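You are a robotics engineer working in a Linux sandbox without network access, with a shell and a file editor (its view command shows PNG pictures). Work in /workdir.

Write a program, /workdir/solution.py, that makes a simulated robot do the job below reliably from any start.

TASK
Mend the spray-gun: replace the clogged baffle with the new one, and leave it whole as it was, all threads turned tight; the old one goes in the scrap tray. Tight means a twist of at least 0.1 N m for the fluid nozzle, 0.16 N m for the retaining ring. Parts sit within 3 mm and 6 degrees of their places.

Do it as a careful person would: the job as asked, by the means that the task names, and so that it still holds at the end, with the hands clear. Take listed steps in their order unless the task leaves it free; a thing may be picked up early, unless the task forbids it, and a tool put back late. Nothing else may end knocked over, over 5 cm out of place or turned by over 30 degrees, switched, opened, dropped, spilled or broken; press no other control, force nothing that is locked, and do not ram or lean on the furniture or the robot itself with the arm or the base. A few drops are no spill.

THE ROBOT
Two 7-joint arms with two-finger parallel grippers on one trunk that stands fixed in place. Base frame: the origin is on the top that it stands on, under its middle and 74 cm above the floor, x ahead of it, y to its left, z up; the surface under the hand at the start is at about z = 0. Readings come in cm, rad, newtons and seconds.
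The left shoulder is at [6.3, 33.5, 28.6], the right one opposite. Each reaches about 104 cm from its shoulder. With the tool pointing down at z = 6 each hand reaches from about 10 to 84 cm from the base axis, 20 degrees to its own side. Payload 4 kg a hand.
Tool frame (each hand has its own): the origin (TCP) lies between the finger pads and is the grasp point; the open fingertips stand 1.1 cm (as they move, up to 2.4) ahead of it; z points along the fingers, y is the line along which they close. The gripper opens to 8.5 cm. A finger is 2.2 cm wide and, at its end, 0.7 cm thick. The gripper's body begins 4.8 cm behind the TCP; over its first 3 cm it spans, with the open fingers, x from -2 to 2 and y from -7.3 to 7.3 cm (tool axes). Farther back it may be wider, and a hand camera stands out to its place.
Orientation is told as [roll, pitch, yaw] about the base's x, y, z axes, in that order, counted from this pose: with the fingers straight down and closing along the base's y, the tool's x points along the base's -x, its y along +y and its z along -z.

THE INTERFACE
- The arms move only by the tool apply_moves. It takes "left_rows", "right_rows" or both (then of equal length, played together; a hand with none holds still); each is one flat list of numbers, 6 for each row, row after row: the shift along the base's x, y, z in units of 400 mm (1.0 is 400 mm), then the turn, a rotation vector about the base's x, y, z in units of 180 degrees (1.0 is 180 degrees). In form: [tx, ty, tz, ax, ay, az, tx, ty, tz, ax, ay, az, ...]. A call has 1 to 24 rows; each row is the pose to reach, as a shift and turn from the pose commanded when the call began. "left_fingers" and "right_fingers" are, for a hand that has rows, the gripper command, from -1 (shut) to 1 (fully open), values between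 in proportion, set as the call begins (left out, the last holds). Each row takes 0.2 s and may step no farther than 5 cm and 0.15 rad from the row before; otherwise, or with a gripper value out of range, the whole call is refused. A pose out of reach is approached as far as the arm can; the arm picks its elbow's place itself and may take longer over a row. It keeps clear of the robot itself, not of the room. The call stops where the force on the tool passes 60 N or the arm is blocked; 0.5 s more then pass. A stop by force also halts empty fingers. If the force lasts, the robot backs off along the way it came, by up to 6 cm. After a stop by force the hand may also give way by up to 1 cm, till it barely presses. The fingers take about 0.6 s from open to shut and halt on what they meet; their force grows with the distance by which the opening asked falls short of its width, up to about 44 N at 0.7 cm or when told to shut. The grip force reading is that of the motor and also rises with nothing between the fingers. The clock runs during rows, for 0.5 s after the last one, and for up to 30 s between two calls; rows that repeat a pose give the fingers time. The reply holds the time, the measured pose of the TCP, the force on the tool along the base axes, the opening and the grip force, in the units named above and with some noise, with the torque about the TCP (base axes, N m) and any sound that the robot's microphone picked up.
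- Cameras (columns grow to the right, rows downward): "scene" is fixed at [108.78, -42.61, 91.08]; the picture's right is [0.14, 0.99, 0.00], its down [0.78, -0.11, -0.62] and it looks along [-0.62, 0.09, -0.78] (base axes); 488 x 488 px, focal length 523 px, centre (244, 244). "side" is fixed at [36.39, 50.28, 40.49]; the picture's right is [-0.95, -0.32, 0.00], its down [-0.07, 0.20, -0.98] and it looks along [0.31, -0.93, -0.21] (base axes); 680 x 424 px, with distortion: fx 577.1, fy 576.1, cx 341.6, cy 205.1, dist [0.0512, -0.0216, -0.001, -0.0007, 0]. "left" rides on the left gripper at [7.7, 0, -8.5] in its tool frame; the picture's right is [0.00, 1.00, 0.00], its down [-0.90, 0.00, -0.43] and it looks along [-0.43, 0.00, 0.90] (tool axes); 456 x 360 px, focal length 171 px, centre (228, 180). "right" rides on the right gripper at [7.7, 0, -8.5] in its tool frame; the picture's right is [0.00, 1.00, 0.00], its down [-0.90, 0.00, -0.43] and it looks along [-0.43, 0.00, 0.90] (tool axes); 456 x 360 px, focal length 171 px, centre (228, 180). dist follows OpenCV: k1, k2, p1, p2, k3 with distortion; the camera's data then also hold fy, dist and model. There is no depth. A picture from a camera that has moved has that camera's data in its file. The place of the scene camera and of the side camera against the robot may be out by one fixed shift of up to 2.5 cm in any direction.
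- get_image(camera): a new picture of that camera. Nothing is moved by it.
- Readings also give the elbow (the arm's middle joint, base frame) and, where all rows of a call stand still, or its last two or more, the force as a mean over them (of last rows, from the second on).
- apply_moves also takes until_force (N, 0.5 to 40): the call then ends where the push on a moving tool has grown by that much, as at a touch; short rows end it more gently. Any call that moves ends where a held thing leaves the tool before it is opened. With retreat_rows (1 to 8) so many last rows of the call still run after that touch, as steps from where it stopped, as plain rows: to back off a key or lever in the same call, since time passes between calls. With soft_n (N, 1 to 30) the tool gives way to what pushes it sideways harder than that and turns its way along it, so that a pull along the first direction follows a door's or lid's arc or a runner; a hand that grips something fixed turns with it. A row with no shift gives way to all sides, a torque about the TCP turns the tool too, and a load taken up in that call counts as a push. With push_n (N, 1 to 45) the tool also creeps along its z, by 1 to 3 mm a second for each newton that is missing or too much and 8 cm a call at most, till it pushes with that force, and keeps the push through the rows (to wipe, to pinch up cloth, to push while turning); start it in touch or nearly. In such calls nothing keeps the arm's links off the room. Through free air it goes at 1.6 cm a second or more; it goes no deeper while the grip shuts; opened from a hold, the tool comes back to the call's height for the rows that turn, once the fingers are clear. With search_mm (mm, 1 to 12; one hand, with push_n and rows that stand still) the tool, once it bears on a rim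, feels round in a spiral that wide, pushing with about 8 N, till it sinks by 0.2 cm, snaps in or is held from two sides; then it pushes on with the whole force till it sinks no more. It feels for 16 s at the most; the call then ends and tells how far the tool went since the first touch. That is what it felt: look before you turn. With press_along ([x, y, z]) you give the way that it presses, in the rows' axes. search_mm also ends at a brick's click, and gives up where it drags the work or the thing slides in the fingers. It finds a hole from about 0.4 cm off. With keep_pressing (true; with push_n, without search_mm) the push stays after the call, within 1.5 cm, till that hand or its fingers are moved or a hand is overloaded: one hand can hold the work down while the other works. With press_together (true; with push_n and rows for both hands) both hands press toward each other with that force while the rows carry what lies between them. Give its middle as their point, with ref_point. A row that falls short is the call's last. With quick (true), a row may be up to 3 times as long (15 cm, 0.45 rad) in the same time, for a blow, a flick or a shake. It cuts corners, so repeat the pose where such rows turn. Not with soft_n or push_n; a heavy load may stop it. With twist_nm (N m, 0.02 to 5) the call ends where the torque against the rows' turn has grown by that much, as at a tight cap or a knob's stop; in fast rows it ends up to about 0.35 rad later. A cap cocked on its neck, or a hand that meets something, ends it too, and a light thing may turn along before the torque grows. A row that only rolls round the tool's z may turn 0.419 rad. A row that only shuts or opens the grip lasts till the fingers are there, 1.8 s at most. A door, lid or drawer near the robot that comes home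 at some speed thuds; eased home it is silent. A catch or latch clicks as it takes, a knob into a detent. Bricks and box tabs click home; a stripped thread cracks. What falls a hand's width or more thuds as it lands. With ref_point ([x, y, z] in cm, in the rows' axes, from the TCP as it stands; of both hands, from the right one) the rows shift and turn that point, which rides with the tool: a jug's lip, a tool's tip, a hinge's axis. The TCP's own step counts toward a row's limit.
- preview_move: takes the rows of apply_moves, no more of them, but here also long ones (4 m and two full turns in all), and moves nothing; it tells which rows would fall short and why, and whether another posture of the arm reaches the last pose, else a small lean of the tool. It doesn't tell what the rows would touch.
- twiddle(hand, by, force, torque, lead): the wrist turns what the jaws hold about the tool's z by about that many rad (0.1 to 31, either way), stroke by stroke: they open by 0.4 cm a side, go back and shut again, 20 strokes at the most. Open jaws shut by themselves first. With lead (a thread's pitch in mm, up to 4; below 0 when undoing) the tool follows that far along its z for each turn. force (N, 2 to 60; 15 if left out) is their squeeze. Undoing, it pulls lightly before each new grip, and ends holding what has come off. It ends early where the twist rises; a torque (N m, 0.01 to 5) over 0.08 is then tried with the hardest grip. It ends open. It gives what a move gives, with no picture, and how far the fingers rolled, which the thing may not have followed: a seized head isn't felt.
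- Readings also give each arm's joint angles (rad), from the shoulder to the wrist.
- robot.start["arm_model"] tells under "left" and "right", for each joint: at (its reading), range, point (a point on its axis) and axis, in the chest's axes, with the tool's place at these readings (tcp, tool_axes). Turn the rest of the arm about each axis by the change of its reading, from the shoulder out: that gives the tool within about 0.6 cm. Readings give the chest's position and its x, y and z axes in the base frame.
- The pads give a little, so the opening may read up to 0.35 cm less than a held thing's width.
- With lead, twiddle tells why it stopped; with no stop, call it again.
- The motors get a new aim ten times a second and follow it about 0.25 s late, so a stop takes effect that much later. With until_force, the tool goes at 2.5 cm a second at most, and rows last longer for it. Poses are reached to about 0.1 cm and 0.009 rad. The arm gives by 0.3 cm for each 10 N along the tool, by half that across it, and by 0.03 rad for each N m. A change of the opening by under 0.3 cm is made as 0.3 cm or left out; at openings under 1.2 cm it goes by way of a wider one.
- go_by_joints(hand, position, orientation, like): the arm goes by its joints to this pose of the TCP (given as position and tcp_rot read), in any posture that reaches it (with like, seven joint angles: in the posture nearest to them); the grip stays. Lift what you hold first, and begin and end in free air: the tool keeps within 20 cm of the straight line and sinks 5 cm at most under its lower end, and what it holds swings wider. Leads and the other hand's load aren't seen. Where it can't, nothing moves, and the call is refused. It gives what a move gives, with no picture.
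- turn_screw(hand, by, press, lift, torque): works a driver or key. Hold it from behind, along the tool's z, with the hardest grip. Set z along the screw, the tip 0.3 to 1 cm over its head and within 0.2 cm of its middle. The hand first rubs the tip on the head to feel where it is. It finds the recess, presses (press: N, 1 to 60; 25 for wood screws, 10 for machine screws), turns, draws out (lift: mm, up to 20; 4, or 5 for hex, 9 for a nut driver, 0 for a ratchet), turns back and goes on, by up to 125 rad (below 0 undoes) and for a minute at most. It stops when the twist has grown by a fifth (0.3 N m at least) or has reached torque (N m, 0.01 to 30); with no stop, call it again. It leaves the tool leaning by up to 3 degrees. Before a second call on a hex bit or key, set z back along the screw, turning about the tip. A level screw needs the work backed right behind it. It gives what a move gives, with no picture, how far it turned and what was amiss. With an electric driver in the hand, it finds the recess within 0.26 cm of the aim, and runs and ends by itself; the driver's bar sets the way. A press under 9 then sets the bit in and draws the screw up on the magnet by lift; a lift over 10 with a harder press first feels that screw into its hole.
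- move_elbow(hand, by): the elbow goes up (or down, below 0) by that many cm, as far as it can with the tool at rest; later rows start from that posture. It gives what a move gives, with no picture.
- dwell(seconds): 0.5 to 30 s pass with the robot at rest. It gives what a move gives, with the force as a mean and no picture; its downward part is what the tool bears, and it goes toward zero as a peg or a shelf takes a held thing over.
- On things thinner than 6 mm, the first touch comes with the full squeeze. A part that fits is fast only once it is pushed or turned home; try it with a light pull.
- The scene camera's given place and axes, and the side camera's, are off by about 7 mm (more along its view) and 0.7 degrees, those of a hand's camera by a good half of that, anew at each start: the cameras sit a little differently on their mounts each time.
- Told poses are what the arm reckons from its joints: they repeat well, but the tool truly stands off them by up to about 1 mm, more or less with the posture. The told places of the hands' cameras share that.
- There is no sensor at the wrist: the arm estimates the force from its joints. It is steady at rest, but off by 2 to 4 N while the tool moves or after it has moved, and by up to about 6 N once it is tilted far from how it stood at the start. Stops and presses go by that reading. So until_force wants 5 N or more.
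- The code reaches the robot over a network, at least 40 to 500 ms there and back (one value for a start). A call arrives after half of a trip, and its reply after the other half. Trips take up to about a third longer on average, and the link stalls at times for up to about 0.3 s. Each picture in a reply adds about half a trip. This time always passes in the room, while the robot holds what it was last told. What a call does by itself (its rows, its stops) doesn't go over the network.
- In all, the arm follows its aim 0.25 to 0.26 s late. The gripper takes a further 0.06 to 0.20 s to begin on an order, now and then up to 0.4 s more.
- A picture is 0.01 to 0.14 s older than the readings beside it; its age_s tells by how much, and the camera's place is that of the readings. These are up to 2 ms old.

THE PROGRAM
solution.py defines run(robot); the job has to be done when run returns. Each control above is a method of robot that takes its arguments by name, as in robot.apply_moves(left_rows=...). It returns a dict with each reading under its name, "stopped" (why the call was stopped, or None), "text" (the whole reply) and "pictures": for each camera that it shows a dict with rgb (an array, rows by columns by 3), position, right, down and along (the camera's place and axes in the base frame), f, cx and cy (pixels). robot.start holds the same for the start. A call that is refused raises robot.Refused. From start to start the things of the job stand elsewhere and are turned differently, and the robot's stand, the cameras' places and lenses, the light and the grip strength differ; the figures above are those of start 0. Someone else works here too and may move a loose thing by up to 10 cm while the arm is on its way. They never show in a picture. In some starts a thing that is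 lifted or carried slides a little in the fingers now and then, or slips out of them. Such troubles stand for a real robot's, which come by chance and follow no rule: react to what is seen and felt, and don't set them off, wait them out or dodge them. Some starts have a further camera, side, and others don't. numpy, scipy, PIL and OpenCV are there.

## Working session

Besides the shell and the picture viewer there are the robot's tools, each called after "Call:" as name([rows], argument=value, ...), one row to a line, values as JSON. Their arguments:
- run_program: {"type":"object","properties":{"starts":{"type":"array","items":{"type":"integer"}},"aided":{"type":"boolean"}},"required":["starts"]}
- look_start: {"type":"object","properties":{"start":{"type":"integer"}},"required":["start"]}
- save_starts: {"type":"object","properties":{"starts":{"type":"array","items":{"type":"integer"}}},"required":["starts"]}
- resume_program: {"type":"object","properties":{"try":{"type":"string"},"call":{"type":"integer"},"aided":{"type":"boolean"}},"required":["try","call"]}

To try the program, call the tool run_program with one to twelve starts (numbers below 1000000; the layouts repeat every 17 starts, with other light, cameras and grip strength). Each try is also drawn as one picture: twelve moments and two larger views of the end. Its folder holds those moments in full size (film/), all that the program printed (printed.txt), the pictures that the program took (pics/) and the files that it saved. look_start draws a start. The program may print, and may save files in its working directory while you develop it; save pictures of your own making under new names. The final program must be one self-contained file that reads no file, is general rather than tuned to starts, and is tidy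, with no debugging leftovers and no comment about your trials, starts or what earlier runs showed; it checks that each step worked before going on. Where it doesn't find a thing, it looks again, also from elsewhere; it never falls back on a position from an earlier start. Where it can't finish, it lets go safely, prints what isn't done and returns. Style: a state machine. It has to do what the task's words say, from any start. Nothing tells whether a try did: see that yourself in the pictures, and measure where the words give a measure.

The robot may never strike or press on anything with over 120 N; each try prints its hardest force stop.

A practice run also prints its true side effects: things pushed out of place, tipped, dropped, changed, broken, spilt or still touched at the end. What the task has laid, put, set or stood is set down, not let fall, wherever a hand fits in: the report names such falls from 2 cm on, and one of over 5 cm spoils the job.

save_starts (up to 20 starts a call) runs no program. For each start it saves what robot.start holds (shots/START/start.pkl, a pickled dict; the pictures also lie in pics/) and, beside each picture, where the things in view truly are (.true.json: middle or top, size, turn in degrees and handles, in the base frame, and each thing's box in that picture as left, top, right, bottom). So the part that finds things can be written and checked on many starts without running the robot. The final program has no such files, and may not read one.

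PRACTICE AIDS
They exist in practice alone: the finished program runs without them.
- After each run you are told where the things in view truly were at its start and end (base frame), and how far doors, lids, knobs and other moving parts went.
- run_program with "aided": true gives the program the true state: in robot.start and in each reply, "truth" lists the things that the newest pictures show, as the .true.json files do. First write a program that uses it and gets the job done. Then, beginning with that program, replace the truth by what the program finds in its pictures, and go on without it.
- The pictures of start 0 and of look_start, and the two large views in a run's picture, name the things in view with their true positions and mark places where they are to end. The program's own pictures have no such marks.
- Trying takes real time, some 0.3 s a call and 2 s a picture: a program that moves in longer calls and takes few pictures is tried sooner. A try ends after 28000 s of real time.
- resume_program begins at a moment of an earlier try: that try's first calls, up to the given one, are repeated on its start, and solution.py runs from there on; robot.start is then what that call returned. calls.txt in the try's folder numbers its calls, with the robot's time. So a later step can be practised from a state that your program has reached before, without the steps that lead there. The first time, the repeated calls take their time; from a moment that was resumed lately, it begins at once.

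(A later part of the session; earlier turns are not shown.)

```bash
cd /workdir && wc -l src/*.py && cat src/a_head.py src/b_see.py
```

```text
  232 src/a_head.py
   71 src/arm0.py
  185 src/b_see.py
  172 src/c_arm.py
  696 src/d_job.py
  154 src/see0.py
 1510 total
"""Mend the spray-gun: take its head apart, swap the baffle and build it up again.

One arm does the work and is guided by its hand camera. Lengths are in cm,
angles in rad, forces in N and torques in N m.
"""
from collections import Counter
from contextlib import suppress
from copy import copy
from dataclasses import dataclass
from enum import Enum, auto
from itertools import product

import cv2
import numpy as np
from scipy.optimize import least_squares
from scipy.spatial import ConvexHull
from scipy.spatial.transform import Rotation

DEG = np.pi / 180
TURN = 2 * np.pi
AHEAD, ACROSS, UP = np.eye(3)


class Stuck(Exception):
    """The job cannot go on."""


class Lost(Exception):
    """A thing is not where it was thought to be; if none is named, it is the part in work."""

    def __init__(self, thing=None):
        super().__init__()
        self.thing = thing


# ------------------------------------------------------------------ geometry

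def spin(vector):
    return Rotation.from_rotvec(vector).as_matrix()


def wrap(angle, period=TURN):
    return (angle + period / 2) % period - period / 2


def unit(vectors):
    return vectors / (np.linalg.norm(vectors, axis=-1, keepdims=True) + 1e-12)


def apart(a, b):
    """The level distance between two poses."""
    return np.linalg.norm(a.place[:2] - b.place[:2])


class Pose:
    """A frame: its origin and its axes as columns."""

    def __init__(self, place, axes=np.eye(3)):
        self.place, self.axes = np.array(place, float), np.array(axes, float)

    def __matmul__(self, other):
        return Pose(self.carry(other.place), self.axes @ other.axes)

    def carry(self, points):
        return np.asarray(points) @ self.axes.T + self.place

    def inverse(self):
        return Pose(-self.axes.T @ self.place, self.axes.T)

    def shifted(self, shift):
        return Pose(self.place + shift, self.axes)

    def at_height(self, z):
        return Pose([*self.place[:2], z], self.axes)

    @property
    def z(self):
        return self.place[2]

    @property
    def yaw(self):
        return np.arctan2(-self.axes[0, 1], self.axes[1, 1])

    @property
    def lean(self):
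        """How far the z axis is tipped towards x."""
        return np.arctan2(self.axes[0, 2], self.axes[2, 2])

    @property
    def tilt(self):
        return np.arccos(np.clip(self.axes[2, 2], -1, 1))


def upright(place, yaw=0.0):
    return Pose(place, spin(UP * yaw))


def leaning(yaw, lean):
    return Pose(np.zeros(3), spin(UP * yaw) @ spin(ACROSS * lean))


def circle(z, radius, count, phase=0.0):
    angles = np.arange(count) * TURN / count + phase
    return np.c_[radius * np.cos(angles), radius * np.sin(angles), np.full(count, z)]


def rectangle(z, back, front, half):
    return np.array([[back, -half, z], [front, -half, z], [front, half, z], [back, half, z]], float)


def slab(back, front, half, height):
    return rectangle(0, back, front, half), rectangle(height, back, front, half)


class Box:
    """The room that something takes up: a frame, and bounds along its x, y and z."""

    def __init__(self, frame, *bounds):
        self.frame, self.bounds = frame, np.reshape(bounds, (3, 2))
        self.corners = frame.carry(list(product(*self.bounds)))

    def beyond(self, points):
        local = self.frame.inverse().carry(points)
        return np.maximum(self.bounds[:, 0] - local, local - self.bounds[:, 1])

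    def spans(self, x, y, margin=0.0):
        return self.beyond([x, y, 0])[:2].max() < -margin

    def clearance(self, points):
        """The least distance of the points from the box; below 0 inside."""
        beyond = self.beyond(points)
        return (np.linalg.norm(np.maximum(beyond, 0), axis=-1) + np.minimum(beyond.max(-1), 0)).min()


class Shape:
    """A solid with its origin in the middle of its foot.

    outer and inner are the profiles of a turned body and of its bore, and rims
    the circles that show as edges, all as (z, radius). A prism is a convex
    piece, given by its lower and its upper polygon.
    """

    def __init__(self, outer=(), inner=(), rims=(), prisms=(), grain=0.12):
        self.outer, self.inner = np.reshape(outer, (-1, 2)), np.reshape(inner, (-1, 2))
        self.faces = [ConvexHull(np.vstack(prism)).equations for prism in prisms]
        self.grain = grain
        creases = []
        for z, radius in rims:
            points = circle(z, radius, max(12, int(TURN * radius / grain)))
            creases.append(np.c_[points, unit(np.cross(UP, points))])
        for low, high in prisms:
            for i in range(len(low)):
                creases += [self.line(low[i - 1], low[i]), self.line(high[i - 1], high[i]),
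                            self.line(low[i], high[i])]
        self.creases = np.vstack(creases)
        self.points = self.creases[:, :3]
        self.middle = UP * self.points[:, 2].max() / 2

    def line(self, a, b):
        count = max(1, int(np.linalg.norm(b - a) / self.grain))
        shares = (np.arange(count)[:, None] + 0.5) / count
        return np.c_[a + (b - a) * shares, np.tile(unit(b - a), (count, 1))]

    def contains(self, points):
        radius, z = np.hypot(points[..., 0], points[..., 1]), points[..., 2]
        inside = np.zeros(z.shape, bool)
        if len(self.outer):
            inside |= radius < np.interp(z, *self.outer.T, left=0, right=0) - 0.02
        for faces in self.faces:
            inside |= (points @ faces[:, :3].T + faces[:, 3] < -0.02).all(-1)
        if len(self.inner):
            inside &= radius > np.interp(z, *self.inner.T, left=-1, right=-1) + 0.02
        return inside

    def resting(self, axes, place):
        """Its pose when it lies on the point place, turned to these axes."""
        return Pose(place - axes @ self.middle, axes).at_height(place[2] - (self.points @ axes[2]).min())

    def edges(self, eye):
        """The creases and outlines in sight from eye, as rows of point and tangent."""
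        edges = [self.creases]
        for (z0, r0), (z1, r1) in zip(self.outer, self.outer[1:]):
            grazing = (r0 + (r1 - r0) * (eye[2] - z0) / (z1 - z0)) / (np.hypot(*eye[:2]) + 1e-9)
            if z1 - z0 > self.grain and abs(grazing) < 1:
                for side in (-1, 1):
                    angle = np.arctan2(eye[1], eye[0]) + side * np.arccos(grazing)
                    edges.append(self.line(circle(z0, r0, 1, angle)[0], circle(z1, r1, 1, angle)[0]))
        edges = np.vstack(edges)
        steps = np.arange(1, 40)[:, None] * self.grain
        rays = edges[:, None, :3] + unit(eye - edges[:, None, :3]) * steps
        return edges[~self.contains(rays).any(1)]


# ------------------------------------------------------ the things of the job

def horns(z):
    return [(rectangle(z, side * 0.69, side * 1.23, 0.39), rectangle(z + 1, side * 0.96, side * 1.2, 0.39))
            for side in (-1, 1)]


RING = Shape(outer=[(0, 2.16), (2.6, 2.16)],
             inner=[(0, 1.98), (2.2, 1.98), (2.201, 1.38), (2.6, 1.38)],
             rims=[(0, 2.16), (0, 1.98), (2.6, 2.15), (2.6, 1.375)], grain=0.15)
CAP = Shape(outer=[(0, 1.58), (0.42, 1.58), (0.421, 1.33), (2.23, 1.33)],
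            inner=[(0, 1.1), (1.8, 1.1), (1.801, 0.385), (2.23, 0.385)],
            rims=[(0, 1.58), (0, 1.1), (0.42, 1.58), (0.42, 1.33), (2.23, 1.32), (2.23, 0.385)],
            prisms=horns(2.23))
NOZZLE = Shape(outer=[(0, 0.5), (2.9, 0.5), (2.901, 0.63), (3.9, 0.13), (4.17, 0.13)],
               rims=[(0, 0.5), (2.9, 0.63), (4.17, 0.13)],
               prisms=[(circle(1.95, 0.985, 6, 30 * DEG), circle(2.9, 0.985, 6, 30 * DEG))], grain=0.08)
BAFFLE = Shape(outer=[(0, 1.58), (1, 1.585)], inner=[(0, 0.61), (1, 0.59)],
               rims=[(0, 1.58), (0, 0.61), (1, 1.585), (1, 0.59)])
HEAD = Shape(outer=[(0, 2.16), (2.6, 2.16), (2.601, 1.35), (3.96, 1.35), (4.06, 1.3)],
             inner=[(3.6, 0.39), (4.06, 0.39)],
             rims=[(0, 2.16), (2.6, 2.15), (2.6, 1.385), (4.06, 1.3), (4.06, 0.39)],
             prisms=horns(4.06), grain=0.15)
SEAT = Shape(rims=[(0, 1.74), (0, 0.6)])
PLATE = Shape(prisms=[slab(-5.5, 12.5, 6, 1.2)], grain=0.5)
BLOCK = Shape(inner=[(0, 0.62), (1.3, 0.62)], rims=[(1.3, 0.62)], prisms=[slab(-2.5, 2.5, 2.5, 1.3)], grain=0.2)
BOARD = Shape(prisms=[(rectangle(-1.2, -36, 36, 16), rectangle(0, -36, 36, 16))], grain=1.5)
TRAY = Shape(prisms=[slab(-5.3, 5.3, 4.1, 2.5)], grain=0.3)

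# Heights over the top that the robot stands on.
BOARD_Z, TRAY_FLOOR_Z, PLATE_Z, BLOCK_Z = 1.2, 1.6, 2.4, 2.6
HEAD_Z, SEAT_Z, GUN_TOP_Z = 13.4, 14.2, 18.5

# Tints: weights on the logarithms of red, green and blue, and on the change since an earlier picture.
BLUE, GREEN, RED, BRASS, DARK, CHANGED = np.array(
    [[-1, 0, 1, 0], [-1.3, 1.6, -0.3, 0], [1.3, -1.6, 0.3, 0], [0.2, 0.8, -1, 0], [-0.5, -0.5, 0, 0], [0, 0, 0, 1]],
    np.float32)


# -------------------------------------------------------------------- seeing

class View:
    """A picture with its camera, and the hand that is in its foreground."""

    def __init__(self, picture, hand=None, gap=0.0):
        self.told = told_camera(picture)
        self.camera = self.told
        self.hand, self.gap = hand, gap
        self.focal = picture["f"]
        self.centre = np.array([picture["cx"], picture["cy"]]) - 0.5
        rgb = np.asarray(picture["rgb"], np.float32) + 10
        self.colour = np.dstack([np.log(cv2.GaussianBlur(rgb, (0, 0), 0.8)), np.zeros_like(rgb[..., 0])])
        self.open = np.zeros(rgb.shape[:2], np.uint8)
        self.open[2:int(0.82 * len(rgb)) if hand else -2, 2:-2] = 1
        grey = np.sqrt(rgb).mean(2, keepdims=True)
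        self.vivid = cv2.GaussianBlur(grey + 5 * cv2.GaussianBlur(np.sqrt(rgb) - grey, (0, 0), 1), (0, 0), 0.6)
        # Edge strength with the doubled angle of its direction, so that it does
        # not matter which side of an edge is the lighter one.
        fine = cv2.resize(self.vivid, None, fx=2, fy=2, interpolation=cv2.INTER_CUBIC)
        dy, dx = np.gradient(fine, 0.5, axis=(0, 1))
        energy = (dx * dx + dy * dy).sum(2) + 1e-6
        weight = np.log1p(energy / 0.09) / (2 * energy)
        self.fields = {0: np.dstack([(dy * dy - dx * dx).sum(2) * weight, -2 * (dx * dy).sum(2) * weight])}

    def project(self, points):
        local = (points - self.camera.place) @ self.camera.axes
        return self.focal * local[..., :2] / np.maximum(local[..., 2:], 0.1) + self.centre

    @staticmethod
    def sample(image, pixels):
        grid = np.clip(pixels, -9, 9999).astype(np.float32).reshape(-1, *pixels.shape[-2:])
        return cv2.remap(image, grid, None, cv2.INTER_LINEAR).reshape(pixels.shape[:-1] + image.shape[2:])

    def compare(self, earlier):
        """Note where the picture differs from an earlier one, taking all in it to lie in the board's plane."""
        rows, columns = np.indices(self.open.shape)
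        rays = np.dstack([(np.dstack([columns, rows]) - self.centre) / self.focal, np.ones_like(rows)])
        depth = (self.camera.z - BOARD_Z) / np.maximum(-rays @ self.camera.axes[2], 0.1)
        pixels = earlier.project(self.camera.carry(rays * depth[..., None]))
        before, valid = self.sample(earlier.vivid, pixels), self.sample(earlier.open, pixels) > 0
        exposure = np.linalg.lstsq(before[valid], self.vivid[valid], rcond=None)[0]
        self.colour[..., 3] = np.tanh(np.linalg.norm(self.vivid - before @ exposure, axis=2) / 6) * valid

    def patch(self, points):
        outline = cv2.convexHull(self.project(points).round().astype(np.int32))
        return cv2.fillConvexPoly(np.zeros_like(self.open), outline, 1)

    def without(self, things):
        """The view less what lies behind these things, each given as points that span it."""
        view = copy(self)
        for points in things:
            view.open = view.open * (cv2.dilate(self.patch(points), np.ones((3, 3))) == 0)
        return view

    def shows(self, points):
        """Which points are in the picture and not behind the fingers."""
        shown = self.sample(self.open, self.project(points)) > 0
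        if self.hand:
            eye, points = (self.hand.inverse().carry(p) for p in (self.camera.place, points))
            for x in np.linspace(-1.9, 1.9, 11):
                share = (x - eye[0]) / np.maximum(points[..., 0] - eye[0], 1e-3)
                crossing = eye + (points - eye) * share[..., None]
                aside = np.abs(crossing[..., 1]) - self.gap / 2
                above = crossing[..., 2] + finger_length(self.gap)
                shown &= ~((share < 1) & (above > (0 if abs(x) < 1.2 else 4.5))
                           & (aside > 0.05) & (aside < np.interp(above, [3, 4, 6], [0.8, 2, 5])))
        return shown

    def edges(self, shape, pose, floor=-np.inf):
        edges = shape.edges(pose.inverse().carry(self.camera.place))
        points = pose.carry(edges[:, :3])
        return edges[self.shows(points) & (points[:, 2] > floor)]

    def match(self, points, tangents, blur=0):
        """How strongly the picture has an edge along each tangent."""
        if blur not in self.fields:
            self.fields[blur] = cv2.GaussianBlur(self.fields[0], (0, 0), 2 * blur)
        pixels = self.project(points)
        x, y = np.moveaxis(unit(self.project(points + 0.01 * tangents) - pixels), -1, 0)
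        field = self.sample(self.fields[blur], 2 * pixels + 0.5)
        return field[..., 0] * (x * x - y * y) + field[..., 1] * 2 * x * y

    def contrast(self, points, tint):
        """By how much the thing that these points span has more of a tint than what is round it."""
        patch = self.patch(points)
        around = cv2.dilate(patch, np.ones((15, 15))) - cv2.dilate(patch, np.ones((5, 5)))
        inside, outside = (self.colour[mask * self.open > 0] @ tint for mask in (patch, around))
        if not (len(inside) and len(outside)):
            return 0.0
        return np.percentile(inside, 70) - np.median(outside)

    def bare(self, points):
        """Whether the area that these points span is all of one colour."""
        tints = self.colour[self.patch(points) * self.open > 0] @ np.c_[BLUE, GREEN, BRASS]
        return not len(tints) or np.percentile(np.abs(tints - np.median(tints, 0)).max(1), 97) < 0.35


def told_camera(picture):
    return Pose(picture["position"], np.c_[picture["right"], picture["down"], picture["along"]])


def finger_length(gap):
    """How far the fingertips stand ahead of the TCP."""
    return np.interp(gap, [0, 4, 6, 8.5], [2.4, 2.2, 1.85, 1.1])


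def leeway(shift, turn=(0, 0, 0), axes=np.eye(3)):
    """The ways in which a pose may be off: shifts along and turns (in degrees) about axes."""
    sizes = np.r_[shift, np.multiply(turn, DEG)]
    return (sizes[:, None] * np.kron(np.eye(2), axes.T))[sizes > 0]


def fit(shape, guess, views, ways, floor=-np.inf, blurs=(2, 2, 1, 1, 0.5, 0, 0, 0, 0, 0, 0)):
    """The pose near guess at which the shape's edges lie best on those of the views, and its score."""
    random = np.random.default_rng(0)
    mean, spread = np.zeros(len(ways)), np.eye(len(ways))
    weights = np.log(21 / np.arange(1, 21))
    pose, score = guess, 0.0
    for index, blur in enumerate(blurs):
        if index % 3 == 0:
            outlines = [view.edges(shape, pose, floor) for view in views]
            if sum(map(len, outlines)) < 0.2 * len(shape.creases):
                return guess, 0.0
        draws = np.vstack([mean, random.multivariate_normal(mean, spread, 160 if index else 480)])
        moves = draws @ ways
        axes = spin(moves[:, 3:]) @ guess.axes
        places = guess.carry(shape.middle) + moves[:, :3] - axes @ shape.middle
        rows = axes.transpose(0, 2, 1)
        scores = np.hstack([view.match(edges[:, :3] @ rows + places[:, None], edges[:, 3:] @ rows, blur)
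                            for view, edges in zip(views, outlines) if len(edges)]).mean(1)
        elite = np.argsort(0.006 * (draws ** 2).sum(1) - scores)[:len(weights)]
        pose, score = Pose(places[elite[0]], axes[elite[0]]), scores[elite[0]]
        step = np.average(draws[elite], 0, weights) - mean
        spread = 0.8 * np.cov(draws[elite].T, aweights=weights) + 0.2 * spread + 0.3 * np.outer(step, step)
        mean = mean + step
    return pose, score


def best(found):
    return max(found, key=lambda find: find[1], default=(None, 0.0))


def best_fit(shape, guesses, views, ways):
    return best(fit(shape, guess, views, ways) for guess in guesses)


def spots(views, tint, radius, area, count=5):
    """The places in a level area where a disc stands out most by its tint."""
    x, y = np.meshgrid(*(np.arange(*bounds, radius / 4) for bounds in area.bounds[:2]))
    grid = area.frame.carry(np.dstack([x, y, np.full_like(x, area.bounds[2, 0])]))
    distance = np.hypot(*np.mgrid[-7:8, -7:8])
    kernels = [part / part.sum() for part in (distance <= 4, (distance > 5.2) & (distance <= 7.2))]
    total, seen = np.zeros_like(x), np.zeros_like(x)
    for view in views:
        shown = view.shows(grid).astype(float)
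        tinted = view.sample(view.colour @ tint, view.project(grid)) * shown
        shares = [cv2.filter2D(shown, -1, kernel) for kernel in kernels]
        inside, outside = (cv2.filter2D(tinted, -1, kernel) / np.maximum(share, 0.1)
                           for kernel, share in zip(kernels, shares))
        valid = np.minimum(*shares) > 0.4
        seen += valid
        total += np.clip(inside - outside, -1, 1) * valid
    total /= seen + 1
    places = []
    while len(places) < count and total.max() > 0.04:
        places.append(grid.reshape(-1, 3)[total.argmax()])
        total[np.linalg.norm(grid - places[-1], axis=2) < 2 * radius] = 0
    return places


def find_head(view, around, reach):
    """The likeliest pose of the gun's head, a brass cap in a blue ring, and its score."""
    found = []
    for tint, z, radius in ((BLUE, 1.8, 2.2), (BRASS, 4.0, 1.2)):
        area = Box(Pose(around).at_height(HEAD_Z), -reach, reach, -reach, reach, z, z)
        for place in spots([view], tint, radius, area):
            guesses = [upright(place, yaw).at_height(HEAD_Z) for yaw in (0, 60 * DEG, 120 * DEG)]
            pose, score = best_fit(HEAD, guesses, [view], leeway((0.8, 0.8, 0), (0, 0, 25)))
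            ring, cap = (np.median(view.sample(view.colour @ BLUE, view.project(pose.carry(points))))
                         for points in (circle(2.6, 1.85, 24), circle(4.06, 0.8, 24)))
            found.append((pose, score * np.clip((ring - cap) / 0.8, 0, 1)))
    return best(found)
```

```bash
cd /workdir && cat src/c_arm.py
```

```text
class Eye:
    """A hand's camera, and how it truly sits on the hand."""

    def __init__(self, robot, arm):
        self.robot, self.arm = robot, arm
        self.told_mount = arm.pose.inverse() @ told_camera(robot.start["pictures"][arm.side])
        self.mount = self.told_mount
        self.told_shift = np.zeros(3)

    def look(self):
        side = self.arm.side
        view = View(self.robot.get_image(camera=side)["pictures"][side], self.arm.pose, self.arm.gap)
        self.register(view)
        return view

    def register(self, view):
        view.hand = view.told.shifted(-self.told_shift) @ self.told_mount.inverse()
        view.camera = view.hand @ self.mount

    def calibrate(self, views, hands, marks, z):
        """Find the mount from one point at height z, seen from several sides and distances.

        hands are the arm's readings and marks where each view put the point.
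        Returns the point and the typical misfit in pixels.
        """
        sightings = [view.camera.inverse().carry(mark) for view, mark in zip(views, marks)]
        terms = np.vstack([np.c_[hand.axes, np.eye(3)[:, :2]] for hand in hands])
        offsets = np.hstack([view.told.place - hand.place for view, hand in zip(views, hands)])
        told = np.linalg.lstsq(terms, offsets, rcond=None)[0]
        turns = Rotation.from_matrix([hand.axes.T @ view.told.axes for view, hand in zip(views, hands)])
        self.told_mount, self.told_shift = Pose(told[:3], turns.mean().as_matrix()), np.r_[told[3:], 0]

        def misfit(unknown):
            self.mount = self.told_mount @ Pose(unknown[:3], spin(unknown[3:6]))
            rows = [unknown[:3] / 0.25, unknown[3:6] / 0.004]
            for view, seen in zip(views, sightings):
                self.register(view)
                expected = view.camera.inverse().carry([*unknown[6:], z])
                across = (expected[:2] / expected[2] - seen[:2] / seen[2]) * view.focal
                rows.append(np.r_[across / 0.4, (expected[2] - seen[2]) / (0.0005 * seen[2] ** 2)])
            return np.hstack(rows)

        solution = least_squares(misfit, np.r_[np.zeros(6), marks[-1][:2]], loss="soft_l1").x
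        across = misfit(solution)[6:].reshape(-1, 3)[:, :2] * 0.4
        return np.r_[solution[6:], z], np.median(np.linalg.norm(across, axis=1))


# -------------------------------------------------------------------- moving

class Arm:
    """One arm. A hand's pose has the base's axes when the fingers point down and close along y."""

    SWING = 150 * DEG

    def __init__(self, robot, side):
        self.robot, self.side = robot, side
        model = robot.start["arm_model"][side]
        shoulder, elbow, wrist = np.array(model["point"])[[1, 3, 5]]
        self.shoulder = shoulder + robot.start["chest position"]
        self.span = np.linalg.norm(elbow - shoulder) + np.linalg.norm(wrist - elbow)
        self.hand_length = np.linalg.norm(wrist - model["tcp"])
        self.wrist_sense = np.sign((wrist - model["tcp"]) @ model["axis"][6])
        self.held_width = 0.0
        self.read(robot.start)
        self.aim = self.pose

    def read(self, reply):
        angles = reply[f"{self.side}_tcp_rot"]
        self.pose = Pose(reply[f"{self.side}_position"], Rotation.from_euler("xyz", angles).as_matrix())
        self.gap = reply[f"{self.side}_finger_gap"]
        self.twist = reply[f"{self.side}_moment"][2]
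        joint = self.wrist_sense * reply[f"{self.side}_joint angles"][6]
        self.wrist = joint + wrap(self.swing(self.pose) - joint)    # the swing, counted past half a turn

    def middle_yaw(self, pose):
        """The yaw at which the wrist is in the middle of its range."""
        x, y, _ = pose.place - self.shoulder
        return np.pi + np.arctan2(y, x)

    def swing(self, pose):
        return wrap(pose.yaw - self.middle_yaw(pose))

    def stretch(self, pose):
        """The line from the shoulder to the wrist, as a share of the arm's span."""
        return (pose.carry(self.hand_length * UP) - self.shoulder) / self.span

    def reaches(self, pose):
        stretch = self.stretch(pose)
        return 0.4 < np.linalg.norm(stretch) < 0.985 and unit(stretch) @ pose.axes[:, 2] < 0.55

    def drawn_in(self, pose):
        """The pose, brought as much nearer to the shoulder as the arm's span requires."""
        while np.linalg.norm(self.stretch(pose)) > 0.985:
            pose = pose.shifted(-0.3 * unit(self.stretch(pose) * [1, 1, 0]))
        return pose

    def raise_elbow(self):
        with suppress(self.robot.Refused):
            self.read(self.robot.move_elbow(hand=self.side, by=15))

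    def play(self, rows, gap=None, **options):
        """Run rows of shift and turn; True if they ran to their end."""
        if gap is not None:
            options[f"{self.side}_fingers"] = float(np.clip(gap / 4.25 - 1, -1, 1))
        options[f"{self.side}_rows"] = (np.array(rows) / ([40] * 3 + [np.pi] * 3)).ravel().tolist()
        reply = self.robot.apply_moves(**options)
        self.read(reply)
        ended = not reply["stopped"] and "out of reach" not in reply["text"]
        self.aim = Pose(self.aim.place + rows[-1][:3], spin(rows[-1][3:]) @ self.aim.axes) if ended else self.pose
        if self.gap < self.held_width - 0.9:
            self.held_width = 0.0
            raise Lost
        return ended

    def go(self, goal, gap=None, step=3.0, **options):
        """Go straight to goal, turning the way that the wrist's range allows."""
        def coordinates(pose):
            lean = Rotation.from_matrix(spin(-UP * pose.yaw) @ pose.axes).as_rotvec()
            return np.r_[pose.place, lean, self.middle_yaw(pose) + self.swing(pose)]

        start, end = coordinates(self.aim), coordinates(goal)
        start[6] += TURN * round((self.wrist - self.swing(self.aim)) / TURN)
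        way = end - start
        count = int(max(np.linalg.norm(way[:3]) / step, np.linalg.norm(way[3:]) / 0.125)) + 1
        for leg in np.array_split(np.linspace(start, end, count + 1)[1:], -(-count // 24)):
            turns = spin(UP * leg[:, 6:]) @ spin(leg[:, 3:6]) @ self.aim.axes.T
            if not self.play(np.c_[leg[:, :3] - self.aim.place, Rotation.from_matrix(turns).as_rotvec()],
                             gap, **options):
                return False
        # Rows count from the commanded pose, which no reading tells: keep its reckoning from drifting.
        lag = Rotation.from_matrix(self.pose.axes @ self.aim.axes.T).as_rotvec()
        self.aim = Pose(0.7 * self.aim.place + 0.3 * self.pose.place, spin(0.3 * lag) @ self.aim.axes)
        return True

    def move(self, goal, gap=None):
        """Go through free air."""
        if not (self.go(goal, gap) or self.go(goal, gap, step=1.0, until_force=15)):
            raise Stuck("the arm is blocked")

    def touch(self, goal):
        """Go gently towards goal until something is met."""
        self.go(goal, step=0.25, until_force=6)

    def roll(self, angle, rise=0.0, **options):
        count = int(abs(angle) / 0.4) + 1
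        return self.play(np.linspace(np.zeros(6), [0, 0, rise, 0, 0, angle], count + 1)[1:], **options)

    def open(self, gap):
        self.held_width = 0.0
        self.play(np.zeros((1, 6)), gap)

    def close(self, width, excess=0.35):
        """Shut the fingers; True if they hold something of this width."""
        self.play(np.zeros((1, 6)), 0.0)
        if self.gap > width + 0.15:
            self.play(np.zeros((3, 6)))
        self.held_width = width if -0.35 < self.gap - width < excess else 0.0
        return self.held_width > 0


def hand_outline(gap):
    """Points that fill the fingers, knuckles, wrist, camera and brackets of a hand."""
    inner = gap / 2
    boxes = [(-4.5, 4.5, -4.5, 4.5, 9, 36), (3.5, 5.8, -2, 2, 8.8, 13.2),
             (-9.8, -4, -1.5, 1.5, 7.8, 12), (-9, -3, -4.6, 4.6, 13.5, 16.5)]
    for side in (-1, 1):
        boxes += [(-1.1, 1.1, side * inner, side * (inner + 1.3), -finger_length(gap), 2.5),
                  (-2, 2, side * inner, side * (inner + 2.6), 2.5, 6), (-2, 2, 0, side * 7, 6, 10)]
    return np.vstack([list(product(*(np.linspace(a, b, int(abs(b - a) / 1.5) + 2)
                                     for a, b in np.reshape(box, (3, 2))))) for box in boxes])
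```

```bash
cd /workdir && sed -n 1,420p src/d_job.py
```

```text
# ------------------------------------------------------------------- the job

TRAVEL_Z, LOOKOUT_Z = 23.5, 32.0
SURVEY_ROUND = [(LOOKOUT_Z, -135), (LOOKOUT_Z, -45), (LOOKOUT_Z, 45), (LOOKOUT_Z, 135),
                (22, 135), (22, 45), (22, -45), (22, -135), (18, -135)]     # heights, and swings in degrees
WIDE_OPEN, PLAY = 8.5, 1.6      # the fingers' full opening, and their opening beyond a part's width
LEANS = np.array([-42, -20, 0, 20, 42, 56]) * DEG       # of the hand, from camera down to camera up

# The room that the gun takes up on its plate: head, body, knob and clamp.
GUN_BOXES = [(-2.2, 2.2, -2.2, 2.2, 0, 17.3), (-5.5, 13.8, -1.5, 1.5, 0, 10.5), (-1, 1, -3.2, 0, 0, 8.5),
             (4.5, 10.5, -3, 5.5, 0, 6.5)]

# Where a part that meets a rim is tried next, along and across the finger pads.
PECKS = 0.14 * np.array([(0, 0, 0), (1, 0, 0), (-1, 0, 0), (0, 1, 0), (0, -1, 0),
                         (2, 0, 0), (-2, 0, 0), (3, 0, 0), (-3, 0, 0)])


def lean_for(hold, tilt):
    """The hand's lean that brings a part held in this way nearest to a tilt."""
    lean = np.clip(wrap(tilt - hold.lean), LEANS[0] - 4 * DEG, LEANS[-1] + 4 * DEG)
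    return lean * (abs(lean) > 2.5 * DEG)


def shortfall(hold, tilt=0.0):
    """By how much a part held in this way stays off a tilt, however the hand leans."""
    return abs(wrap(lean_for(hold, tilt) + hold.lean - tilt))


@dataclass(eq=False)
class Thing:
    name: str
    shape: Shape
    radius: float = 0.0     # of the spot by which it is first noticed
    tint: object = None     # None if it has no telling colour
    period: float = 0.0     # the turn after which it looks the same; 0 if it is round
    tilts: tuple = (0,)     # at which it can come to rest, in degrees
    mounted: bool = False
    pose: Pose = None       # where it was last seen

    @property
    def spot(self):
        points = self.shape.points
        return points[np.hypot(points[:, 0], points[:, 1]) < 1.6 * self.radius]

    def attitudes(self):
        for tilt in self.tilts:
            headings = np.arange(0, 360, 45) if tilt % 180 else [0]
            for heading, roll in product(headings, np.arange(0, round(self.period / DEG) or 1, 90 if tilt else 45)):
                yield Rotation.from_euler("ZYZ", [heading, tilt, roll], degrees=True).as_matrix()


@dataclass(eq=False)
class Part(Thing):
    width: float = 0.0      # between the fingers
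    reach: float = 0.0      # the TCP's height over its foot when gripped
    seat: float = 0.0       # its foot's height on the gun
    entry: float = 0.0      # the height of what it has to pass on its way there
    rights: float = 40 * DEG    # the tilt from which it settles upright
    pitch: float = 0.0
    thread: float = 0.0     # the turn from tight to free
    twist: float = 0.0      # the torque to tighten to, with room for the error of its reading
    undone: float = 0.0     # how far it is turned back from tight

    @property
    def level(self):
        """Its foot's height on the gun, as far as it is undone."""
        return self.seat + np.clip(self.undone, 0, self.thread) / TURN * self.pitch


class State(Enum):
    FIND_GUN = auto()
    SURVEY = auto()
    NEXT_STEP = auto()
    SEARCH = auto()
    EXAMINE = auto()
    GRIP = auto()
    UNSCREW = auto()
    LIFT = auto()
    PARK = auto()
    REST = auto()
    SCRAP = auto()
    MOUNT = auto()
    ALIGN = auto()
    TIGHTEN = auto()
    INSPECT = auto()
    DONE = auto()


class Job:
    """The state machine. Each state is a method that returns the next state."""

    MOST_VISITS = 10

    def __init__(self, robot):
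        self.robot = robot
        self.eyes = {side: Eye(robot, Arm(robot, side)) for side in ("left", "right")}
        self.ring = Part("retaining ring", RING, 2.2, BLUE, tilts=(0, 90, 180), mounted=True, width=4.36,
                         reach=2.6, seat=HEAD_Z, entry=GUN_TOP_Z, pitch=0.125, thread=3 * TURN, twist=0.45)
        self.cap = Part("air cap", CAP, 1.5, BRASS, np.pi, tilts=(0, 98, 180), mounted=True, width=2.67,
                        reach=3.1, seat=15.2, entry=17.5)
        self.nozzle = Part("fluid nozzle", NOZZLE, 1.0, None, 60 * DEG, tilts=(0, 90), mounted=True, width=1.67,
                           reach=4.5, seat=13.3, entry=15.2, rights=7 * DEG, pitch=0.1, thread=4 * TURN, twist=0.33)
        baffle = dict(tilts=(0, 90), width=3.15, reach=2.55, seat=SEAT_Z, entry=SEAT_Z)
        self.old = Part("clogged baffle", BAFFLE, 1.6, mounted=True, **baffle)
        self.new = Part("new baffle", BAFFLE, 1.6, GREEN, **baffle)
        self.parts = [self.ring, self.cap, self.nozzle, self.old, self.new]
        self.tray = Thing("scrap tray", TRAY, 4.5, RED, np.pi)
        self.block = Thing("nozzle's block", BLOCK, 0.62, DARK, 90 * DEG)
        self.seat = Thing("gun's seat", SEAT, mounted=True)
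        self.beneath = {self.new: self.seat, self.nozzle: self.new, self.cap: self.nozzle, self.ring: self.cap}
        self.plan = [(self.ring, State.PARK), (self.cap, State.PARK), (self.nozzle, State.REST),
                     (self.old, State.SCRAP), (self.new, State.MOUNT),
                     (self.nozzle, State.MOUNT), (self.nozzle, State.TIGHTEN), (self.cap, State.MOUNT),
                     (self.ring, State.MOUNT), (self.cap, State.ALIGN), (self.ring, State.TIGHTEN)]
        self.arm = self.eye = self.gun = self.board = self.cap_yaw = None
        self.part = self.errand = self.hold = self.missing = self.interrupted = None
        self.visits, self.lookouts, self.doubted, self.clutter = Counter(), [], [], []

    def run(self):
        state = State.FIND_GUN
        try:
            while state is not State.DONE:
                self.visits[state, self.part, self.errand] += 1
                if self.repeats(state) >= self.MOST_VISITS:
                    raise Stuck(f"the step {state.name} keeps failing")
                try:
                    state = getattr(self, state.name.lower())()
                except Lost as lost:
                    self.missing = lost.thing or self.part
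                    going_on = self.arm.held_width or state in (State.ALIGN, State.INSPECT)
                    self.interrupted = state if going_on else State.GRIP
                    if state in (State.EXAMINE, State.GRIP):
                        self.doubted.append(self.part.pose)
                    state = State.SEARCH
            print("Done: the new baffle is in, both threads are tight and the old baffle is in the tray.")
        except (Stuck, self.robot.Refused) as trouble:
            self.give_up(trouble)

    def repeats(self, state):
        return self.visits[state, self.part, self.errand] - 1

    def after(self, state):
        """What follows when a state has put the part down, be it for good or on the way."""
        return State.NEXT_STEP if state is self.errand else State.GRIP

    def put_aside(self):
        """The state that puts the held part out of the way."""
        return State.REST if self.part is self.nozzle and self.can_stand() else State.PARK

    def give_up(self, trouble):
        """Put down what is held, take the hand away and say what is left undone."""
        troubles = (Stuck, Lost, self.robot.Refused)
        if self.part:
            arm = self.arm
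            with suppress(*troubles):
                if arm.held_width and not self.part.mounted:
                    self.park()
            with suppress(*troubles):
                if arm.held_width and not self.part.mounted:
                    arm.touch(arm.aim.at_height(self.part.reach))
            with suppress(*troubles):
                arm.open(max(arm.gap, self.part.width + PLAY))
                arm.go(arm.drawn_in(arm.aim.at_height(LOOKOUT_Z)), step=1.0, until_force=15)
            self.plan.insert(0, (self.part, self.errand))
        steps = ", ".join(f"{errand.name.lower()} the {part.name}" for part, errand in self.plan)
        print(f"Not done: {trouble}. Left to do or to check: {steps}.")

    # States

    def find_gun(self):
        """Find the gun's head from afar, choose the arm and move the other one aside."""
        repeats = self.repeats(State.FIND_GUN)
        if repeats:
            for arm in (eye.arm for eye in self.eyes.values()):
                place = arm.shoulder + (35 + 12 * (repeats % 2)) * AHEAD
                arm.move(upright(place, (repeats % 3 + 1) * 90 * DEG).at_height(LOOKOUT_Z + 8))
        views = [eye.look() for eye in self.eyes.values()]
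        views.append(View(self.robot.get_image(camera="scene")["pictures"]["scene"]))
        self.gun, score = best(find_head(view, 55 * AHEAD, 75) for view in views)
        if score < 0.7:
            return State.FIND_GUN
        self.eye, idle = sorted(self.eyes.values(), key=lambda eye: abs(eye.arm.shoulder[1] - self.gun.place[1]))
        self.arm = self.eye.arm
        idle.arm.move(Pose([36, 0.7 * idle.arm.shoulder[1], max(idle.arm.pose.z, LOOKOUT_Z)], idle.arm.pose.axes))
        return State.SURVEY

    def survey(self):
        """Circle over the gun: calibrate the camera on its head and find the other things."""
        arm, head = self.arm, self.gun
        views, hands, marks = [], [], []
        for z, swing in SURVEY_ROUND:
            arm.move(arm.drawn_in(upright(head.place, arm.middle_yaw(head) + swing * DEG).at_height(z)), WIDE_OPEN)
            if views:
                views.append(self.eye.look())
                head, score = fit(HEAD, head.at_height(HEAD_Z), views[-1:], leeway((0.5, 0.5, 0.3), (0, 0, 6)))
            else:
                arm.raise_elbow()
                views.append(self.eye.look())
                head, score = find_head(views[0], head.place, 25)
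            if score < 0.6:
                break
            hands.append(arm.pose)
            marks.append(head.carry(3 * UP))
        arm.move(arm.aim.at_height(max(arm.aim.z, TRAVEL_Z)))
        if score < 0.6:
            return State.FIND_GUN
        mark, misfit = self.eye.calibrate(views, hands, marks, HEAD_Z + 3)
        if misfit > 1.5:
            return State.SURVEY

        guesses = [upright(mark, yaw).at_height(BOARD_Z) for yaw in np.arange(8) * 45 * DEG]
        self.gun, _ = best_fit(PLATE, guesses, views, leeway((0, 0, 0), (0, 0, 20)))
        head, _ = best_fit(HEAD, [guess.at_height(HEAD_Z) for guess in guesses[:4]], views[4:],
                           leeway((0.05, 0.05, 0), (0, 0, 20)))
        self.cap_yaw = head.yaw - self.gun.yaw
        guesses = [self.gun @ Pose([x, y, 0]) for x in (-3, 3) for y in (-3, 3)]
        self.board, _ = best_fit(BOARD, guesses, views, leeway((2.5, 2.5, 0), axes=self.gun.axes))
        if self.board.inverse().carry(mark)[1] < 0:     # the gun stands towards the board's back, its +y
            self.board = self.board @ leaning(np.pi, 0)
        self.seat.pose = self.gun.at_height(SEAT_Z)
        for part in self.parts:
            if part.mounted:
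                part.pose = head.at_height(part.seat)
        self.lookouts = list(zip(hands, views))[:4]
        for thing in (self.block, self.tray, self.new):
            if not self.notice(thing, views):
                self.seek(thing)
        return State.NEXT_STEP

    def next_step(self):
        if not self.plan:
            return State.INSPECT
        self.part, self.errand = self.plan.pop(0)
        return State.ALIGN if self.errand is State.ALIGN else State.GRIP

    def search(self):
        """Find what is missing and take the work up again. An old baffle in the tray may stay there."""
        if not self.arm.held_width:
            self.arm.open(max(self.arm.gap, self.part.width + PLAY))
        self.seek(self.missing)
        if self.missing is self.old and self.grounds()[-1].spans(*self.old.pose.place[:2], margin=1):
            return State.NEXT_STEP
        return State.EXAMINE if self.missing is self.part and not self.part.mounted else self.interrupted

    def examine(self):
        """Look closely at a part that was found from afar, to tell how it lies."""
        part = self.part
        self.travel(self.hand_at(part, *self.choose_grip(part, leans=[0])).shifted(6 * UP), WIDE_OPEN)
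        if not self.notice(part, [self.look()], near=part.pose.carry(part.shape.middle)):
            raise Lost
        return State.GRIP

    def grip(self):
        """Close in on the part, looking at it again at each stage, and take it."""
        arm, part = self.arm, self.part
        yaw, lean = self.choose_grip(part, LEANS)
        self.travel(self.hand_at(part, yaw, lean).shifted(4.5 * UP), part.width + PLAY)
        self.expect(part, self.look(), 0.5)
        hand = self.hand_at(part, yaw, lean)
        if apart(hand, arm.pose) > 0.4:
            self.travel(hand.shifted(4.5 * UP))
        arm.go(hand, step=0.5, until_force=10)
        if arm.pose.z > hand.z + 0.35:
            tips = arm.pose @ Pose(-finger_length(arm.gap) * UP)
            self.clutter += [Box(tips, -1.1, 1.1, y, y + 0.7, -2, 0) for y in (arm.gap / 2, -arm.gap / 2 - 0.7)]
            arm.move(arm.drawn_in(arm.aim.at_height(hand.z + 4.5)))
            return State.GRIP
        self.expect(part, self.look(), 0.25)
        hand = self.hand_at(part, yaw, lean)
        if np.linalg.norm(hand.place - arm.pose.place) > 0.12 or abs(wrap(hand.yaw - arm.pose.yaw)) > 3 * DEG:
            arm.go(hand, until_force=10)
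        if not arm.close(part.width, 0.35 if part.pose.tilt < 10 * DEG else 0.65):
            raise Lost
        self.doubted.clear()
        # The pads centre the part between them and square its axis with them.
        hold = arm.pose.inverse() @ part.pose
        axis = hold.axes[:, 2]
        self.hold = Pose(hold.place * [1, 0, 1], spin(np.cross(axis, unit(axis * [1, 0, 1]))) @ hold.axes)
        if part.mounted and part.thread:
            return State.TIGHTEN if self.errand is State.TIGHTEN else State.UNSCREW
        return State.LIFT

    def unscrew(self):
        part = self.part
        self.wind(max(part.thread - part.undone, 0) + (np.pi if self.repeats(State.UNSCREW) else 60 * DEG))
        return State.LIFT if self.comes_off() else State.UNSCREW

    def lift(self):
        part = self.part
        top = part.entry + part.reach + 0.5 if part.mounted else self.arm.pose.z + 2
        if not self.arm.go(self.arm.aim.at_height(top), step=0.4, until_force=12):
            return State.LIFT
        part.mounted, part.undone = False, part.thread
        if self.errand is not State.SCRAP and abs(self.hold.lean) > 10 * DEG:
            return self.put_aside()
        return State.MOUNT if self.errand is State.TIGHTEN else self.errand

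    def park(self):
        """Stand the part on a free spot of the board.

        If the hand cannot lean far enough for that, the part is laid on its
        side so that the next grip can stand it up.
        """
        lying = self.part.tilts[1] * DEG
        tilt = 0 if self.can_stand() else min((lying, -lying), key=lambda tilt: shortfall(self.hold, tilt))
        choices = {}
        for rank, spot in enumerate(self.free_spots()):
            for yaw in self.yaws(spot):
                next_grip = leaning(yaw, np.sign(tilt) * 42 * DEG).shifted(spot.carry(3 * UP))
                choices[spot, yaw] = self.detour(yaw) + 0.2 * rank, self.hand_over(spot, yaw, tilt), next_grip
        spot, yaw = self.roomiest(choices)
        self.travel(self.hand_over(spot, yaw, tilt).shifted(12 * UP))
        if not self.look().bare(spot.carry(circle(0, 3.5, 12))) and self.repeats(State.PARK) < 4:
            self.clutter.append(Box(spot, -3, 3, -3, 3, 0, 3))
            return State.PARK
        self.set_down(spot, yaw, tilt)
        return self.after(State.PARK)

    def rest(self):
        """Stand the nozzle in the hole of its block."""
        block = self.block
        yaw = self.roomiest({yaw: (self.detour(yaw), self.hand_over(block.pose, yaw))
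                             for yaw in self.yaws(block.pose)})
        self.travel(self.hand_over(upright(block.pose.place, yaw) @ Pose([2.5, 0, 3.5]), yaw))
        self.expect(block, self.look(), 0.4)
        if not self.insert(block.pose, yaw, BLOCK_Z):
            raise Lost(block)
        self.let_go(BOARD_Z)
        return self.after(State.REST)

    def scrap(self):
        """Lay the old baffle in the tray."""
        spot = self.tray.pose.at_height(TRAY_FLOOR_Z)
        yaw, tilt = self.roomiest({(yaw, tilt): (self.detour(yaw) + 15 * abs(tilt), self.hand_over(spot, yaw, tilt))
                                   for yaw, tilt in product(self.yaws(spot), LEANS)})
        for height in (10, 3.5):
            self.travel(self.hand_over(spot, yaw, tilt).shifted(height * UP))
            self.expect(self.tray, self.look(), 0.4)
            if apart(self.tray.pose, spot) > 0.8:
                raise Lost(self.tray)
        self.set_down(spot, yaw, tilt)
        return State.NEXT_STEP

    def mount(self):
        """Put the part on the gun, aiming at what it goes onto."""
        part, yaw = self.part, self.work_yaw()
        base, put_aside = self.beneath[part], State.REST if part is self.nozzle else State.PARK
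        if not base.mounted:
            self.plan[:0] = [(base, State.MOUNT), (part, self.errand)]
            self.errand = put_aside
            return put_aside
        self.travel(self.hand_over(self.gun.at_height(part.entry), yaw) @ Pose([2.5, 0, 2.2]))
        before = base.pose
        self.expect(base, self.look(), 0.3)
        self.gun = self.gun.shifted(base.pose.place - before.place)
        goal = Pose((self.gun.place + base.pose.place) / 2 if part is self.nozzle else base.pose.place)
        if part is self.cap:
            yaw += wrap(self.gun.yaw + self.cap_yaw - self.hold.yaw - yaw, np.pi)
        if not self.insert(goal.at_height(part.level), yaw, part.entry):
            return put_aside if self.repeats(State.MOUNT) % 2 else State.MOUNT
        part.mounted = True
        self.let_go(part.level)
        if not part.thread and apart(part.pose, goal) > 0.18 + 0.02 * self.repeats(State.MOUNT):
            return State.GRIP
        return self.after(State.MOUNT)

    def align(self):
        """Turn the cap on its seat until its horns stand as they did."""
        arm, cap = self.arm, self.cap
        error = self.horn_error()
        if abs(error) < (2.5 + 0.5 * self.repeats(State.ALIGN)) * DEG:
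            return State.NEXT_STEP
        arm.touch(self.hand_at(cap, self.work_yaw(), 0).shifted(0.65 * UP))
        if arm.close(cap.width):
            arm.roll(-error)
        arm.open(cap.width + PLAY)
        return State.ALIGN

    def tighten(self):
        """Start the thread, run the part down and draw it up in small steps."""
        arm, part = self.arm, self.part
        if part.undone > part.thread - np.pi:
            arm.touch(arm.aim.shifted(-0.2 * UP))
            self.wind(-TURN)
            if self.comes_off():
                return State.LIFT
        self.wind(min(30 * DEG - part.undone, 0), twist_nm=0.5)
        twists = []
        while part.undone > -1.5 * TURN:
            self.wind(-3.5 * DEG, spare=0 if twists else 80 * DEG)
            twists.append(arm.twist)
            if twists[-1] - np.clip(np.median(twists[:5]), 0, 0.2) > part.twist:
                if part.undone > np.pi:
                    break
                self.let_go(part.seat)
                return State.NEXT_STEP
        return State.UNSCREW    # it binds too early or not at all, so the thread has not taken properly

    def inspect(self):
        """See that the head is whole and its horns stand as they did; then clear the hand."""
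        if abs(self.horn_error()) > 4.5 * DEG:
            self.plan = [(self.cap, State.ALIGN), (self.ring, State.TIGHTEN)]
            return State.NEXT_STEP
        self.arm.move(self.arm.aim.at_height(LOOKOUT_Z), WIDE_OPEN)
        return State.DONE

    # Looking

    def look(self):
        """A new view. It also tells how a held part sits in the fingers now."""
        part, view = self.part, self.eye.look()
        if self.arm.held_width:
            guess = view.hand @ self.hold
            slide = {self.ring: 0.2, self.cap: 0.2, self.nozzle: 0.1}.get(part, 0)
            ways = np.vstack([leeway((0.25, 0.05, slide), axes=view.hand.axes),
                              leeway((0, 0, 0), (0, 0, 8 * (part is self.cap)), guess.axes)])
            pose, score = fit(part.shape, guess, [view], ways)
            if score > 0.35:
                self.hold = view.hand.inverse() @ pose
            view = view.without([pose.carry(part.shape.points)])
```

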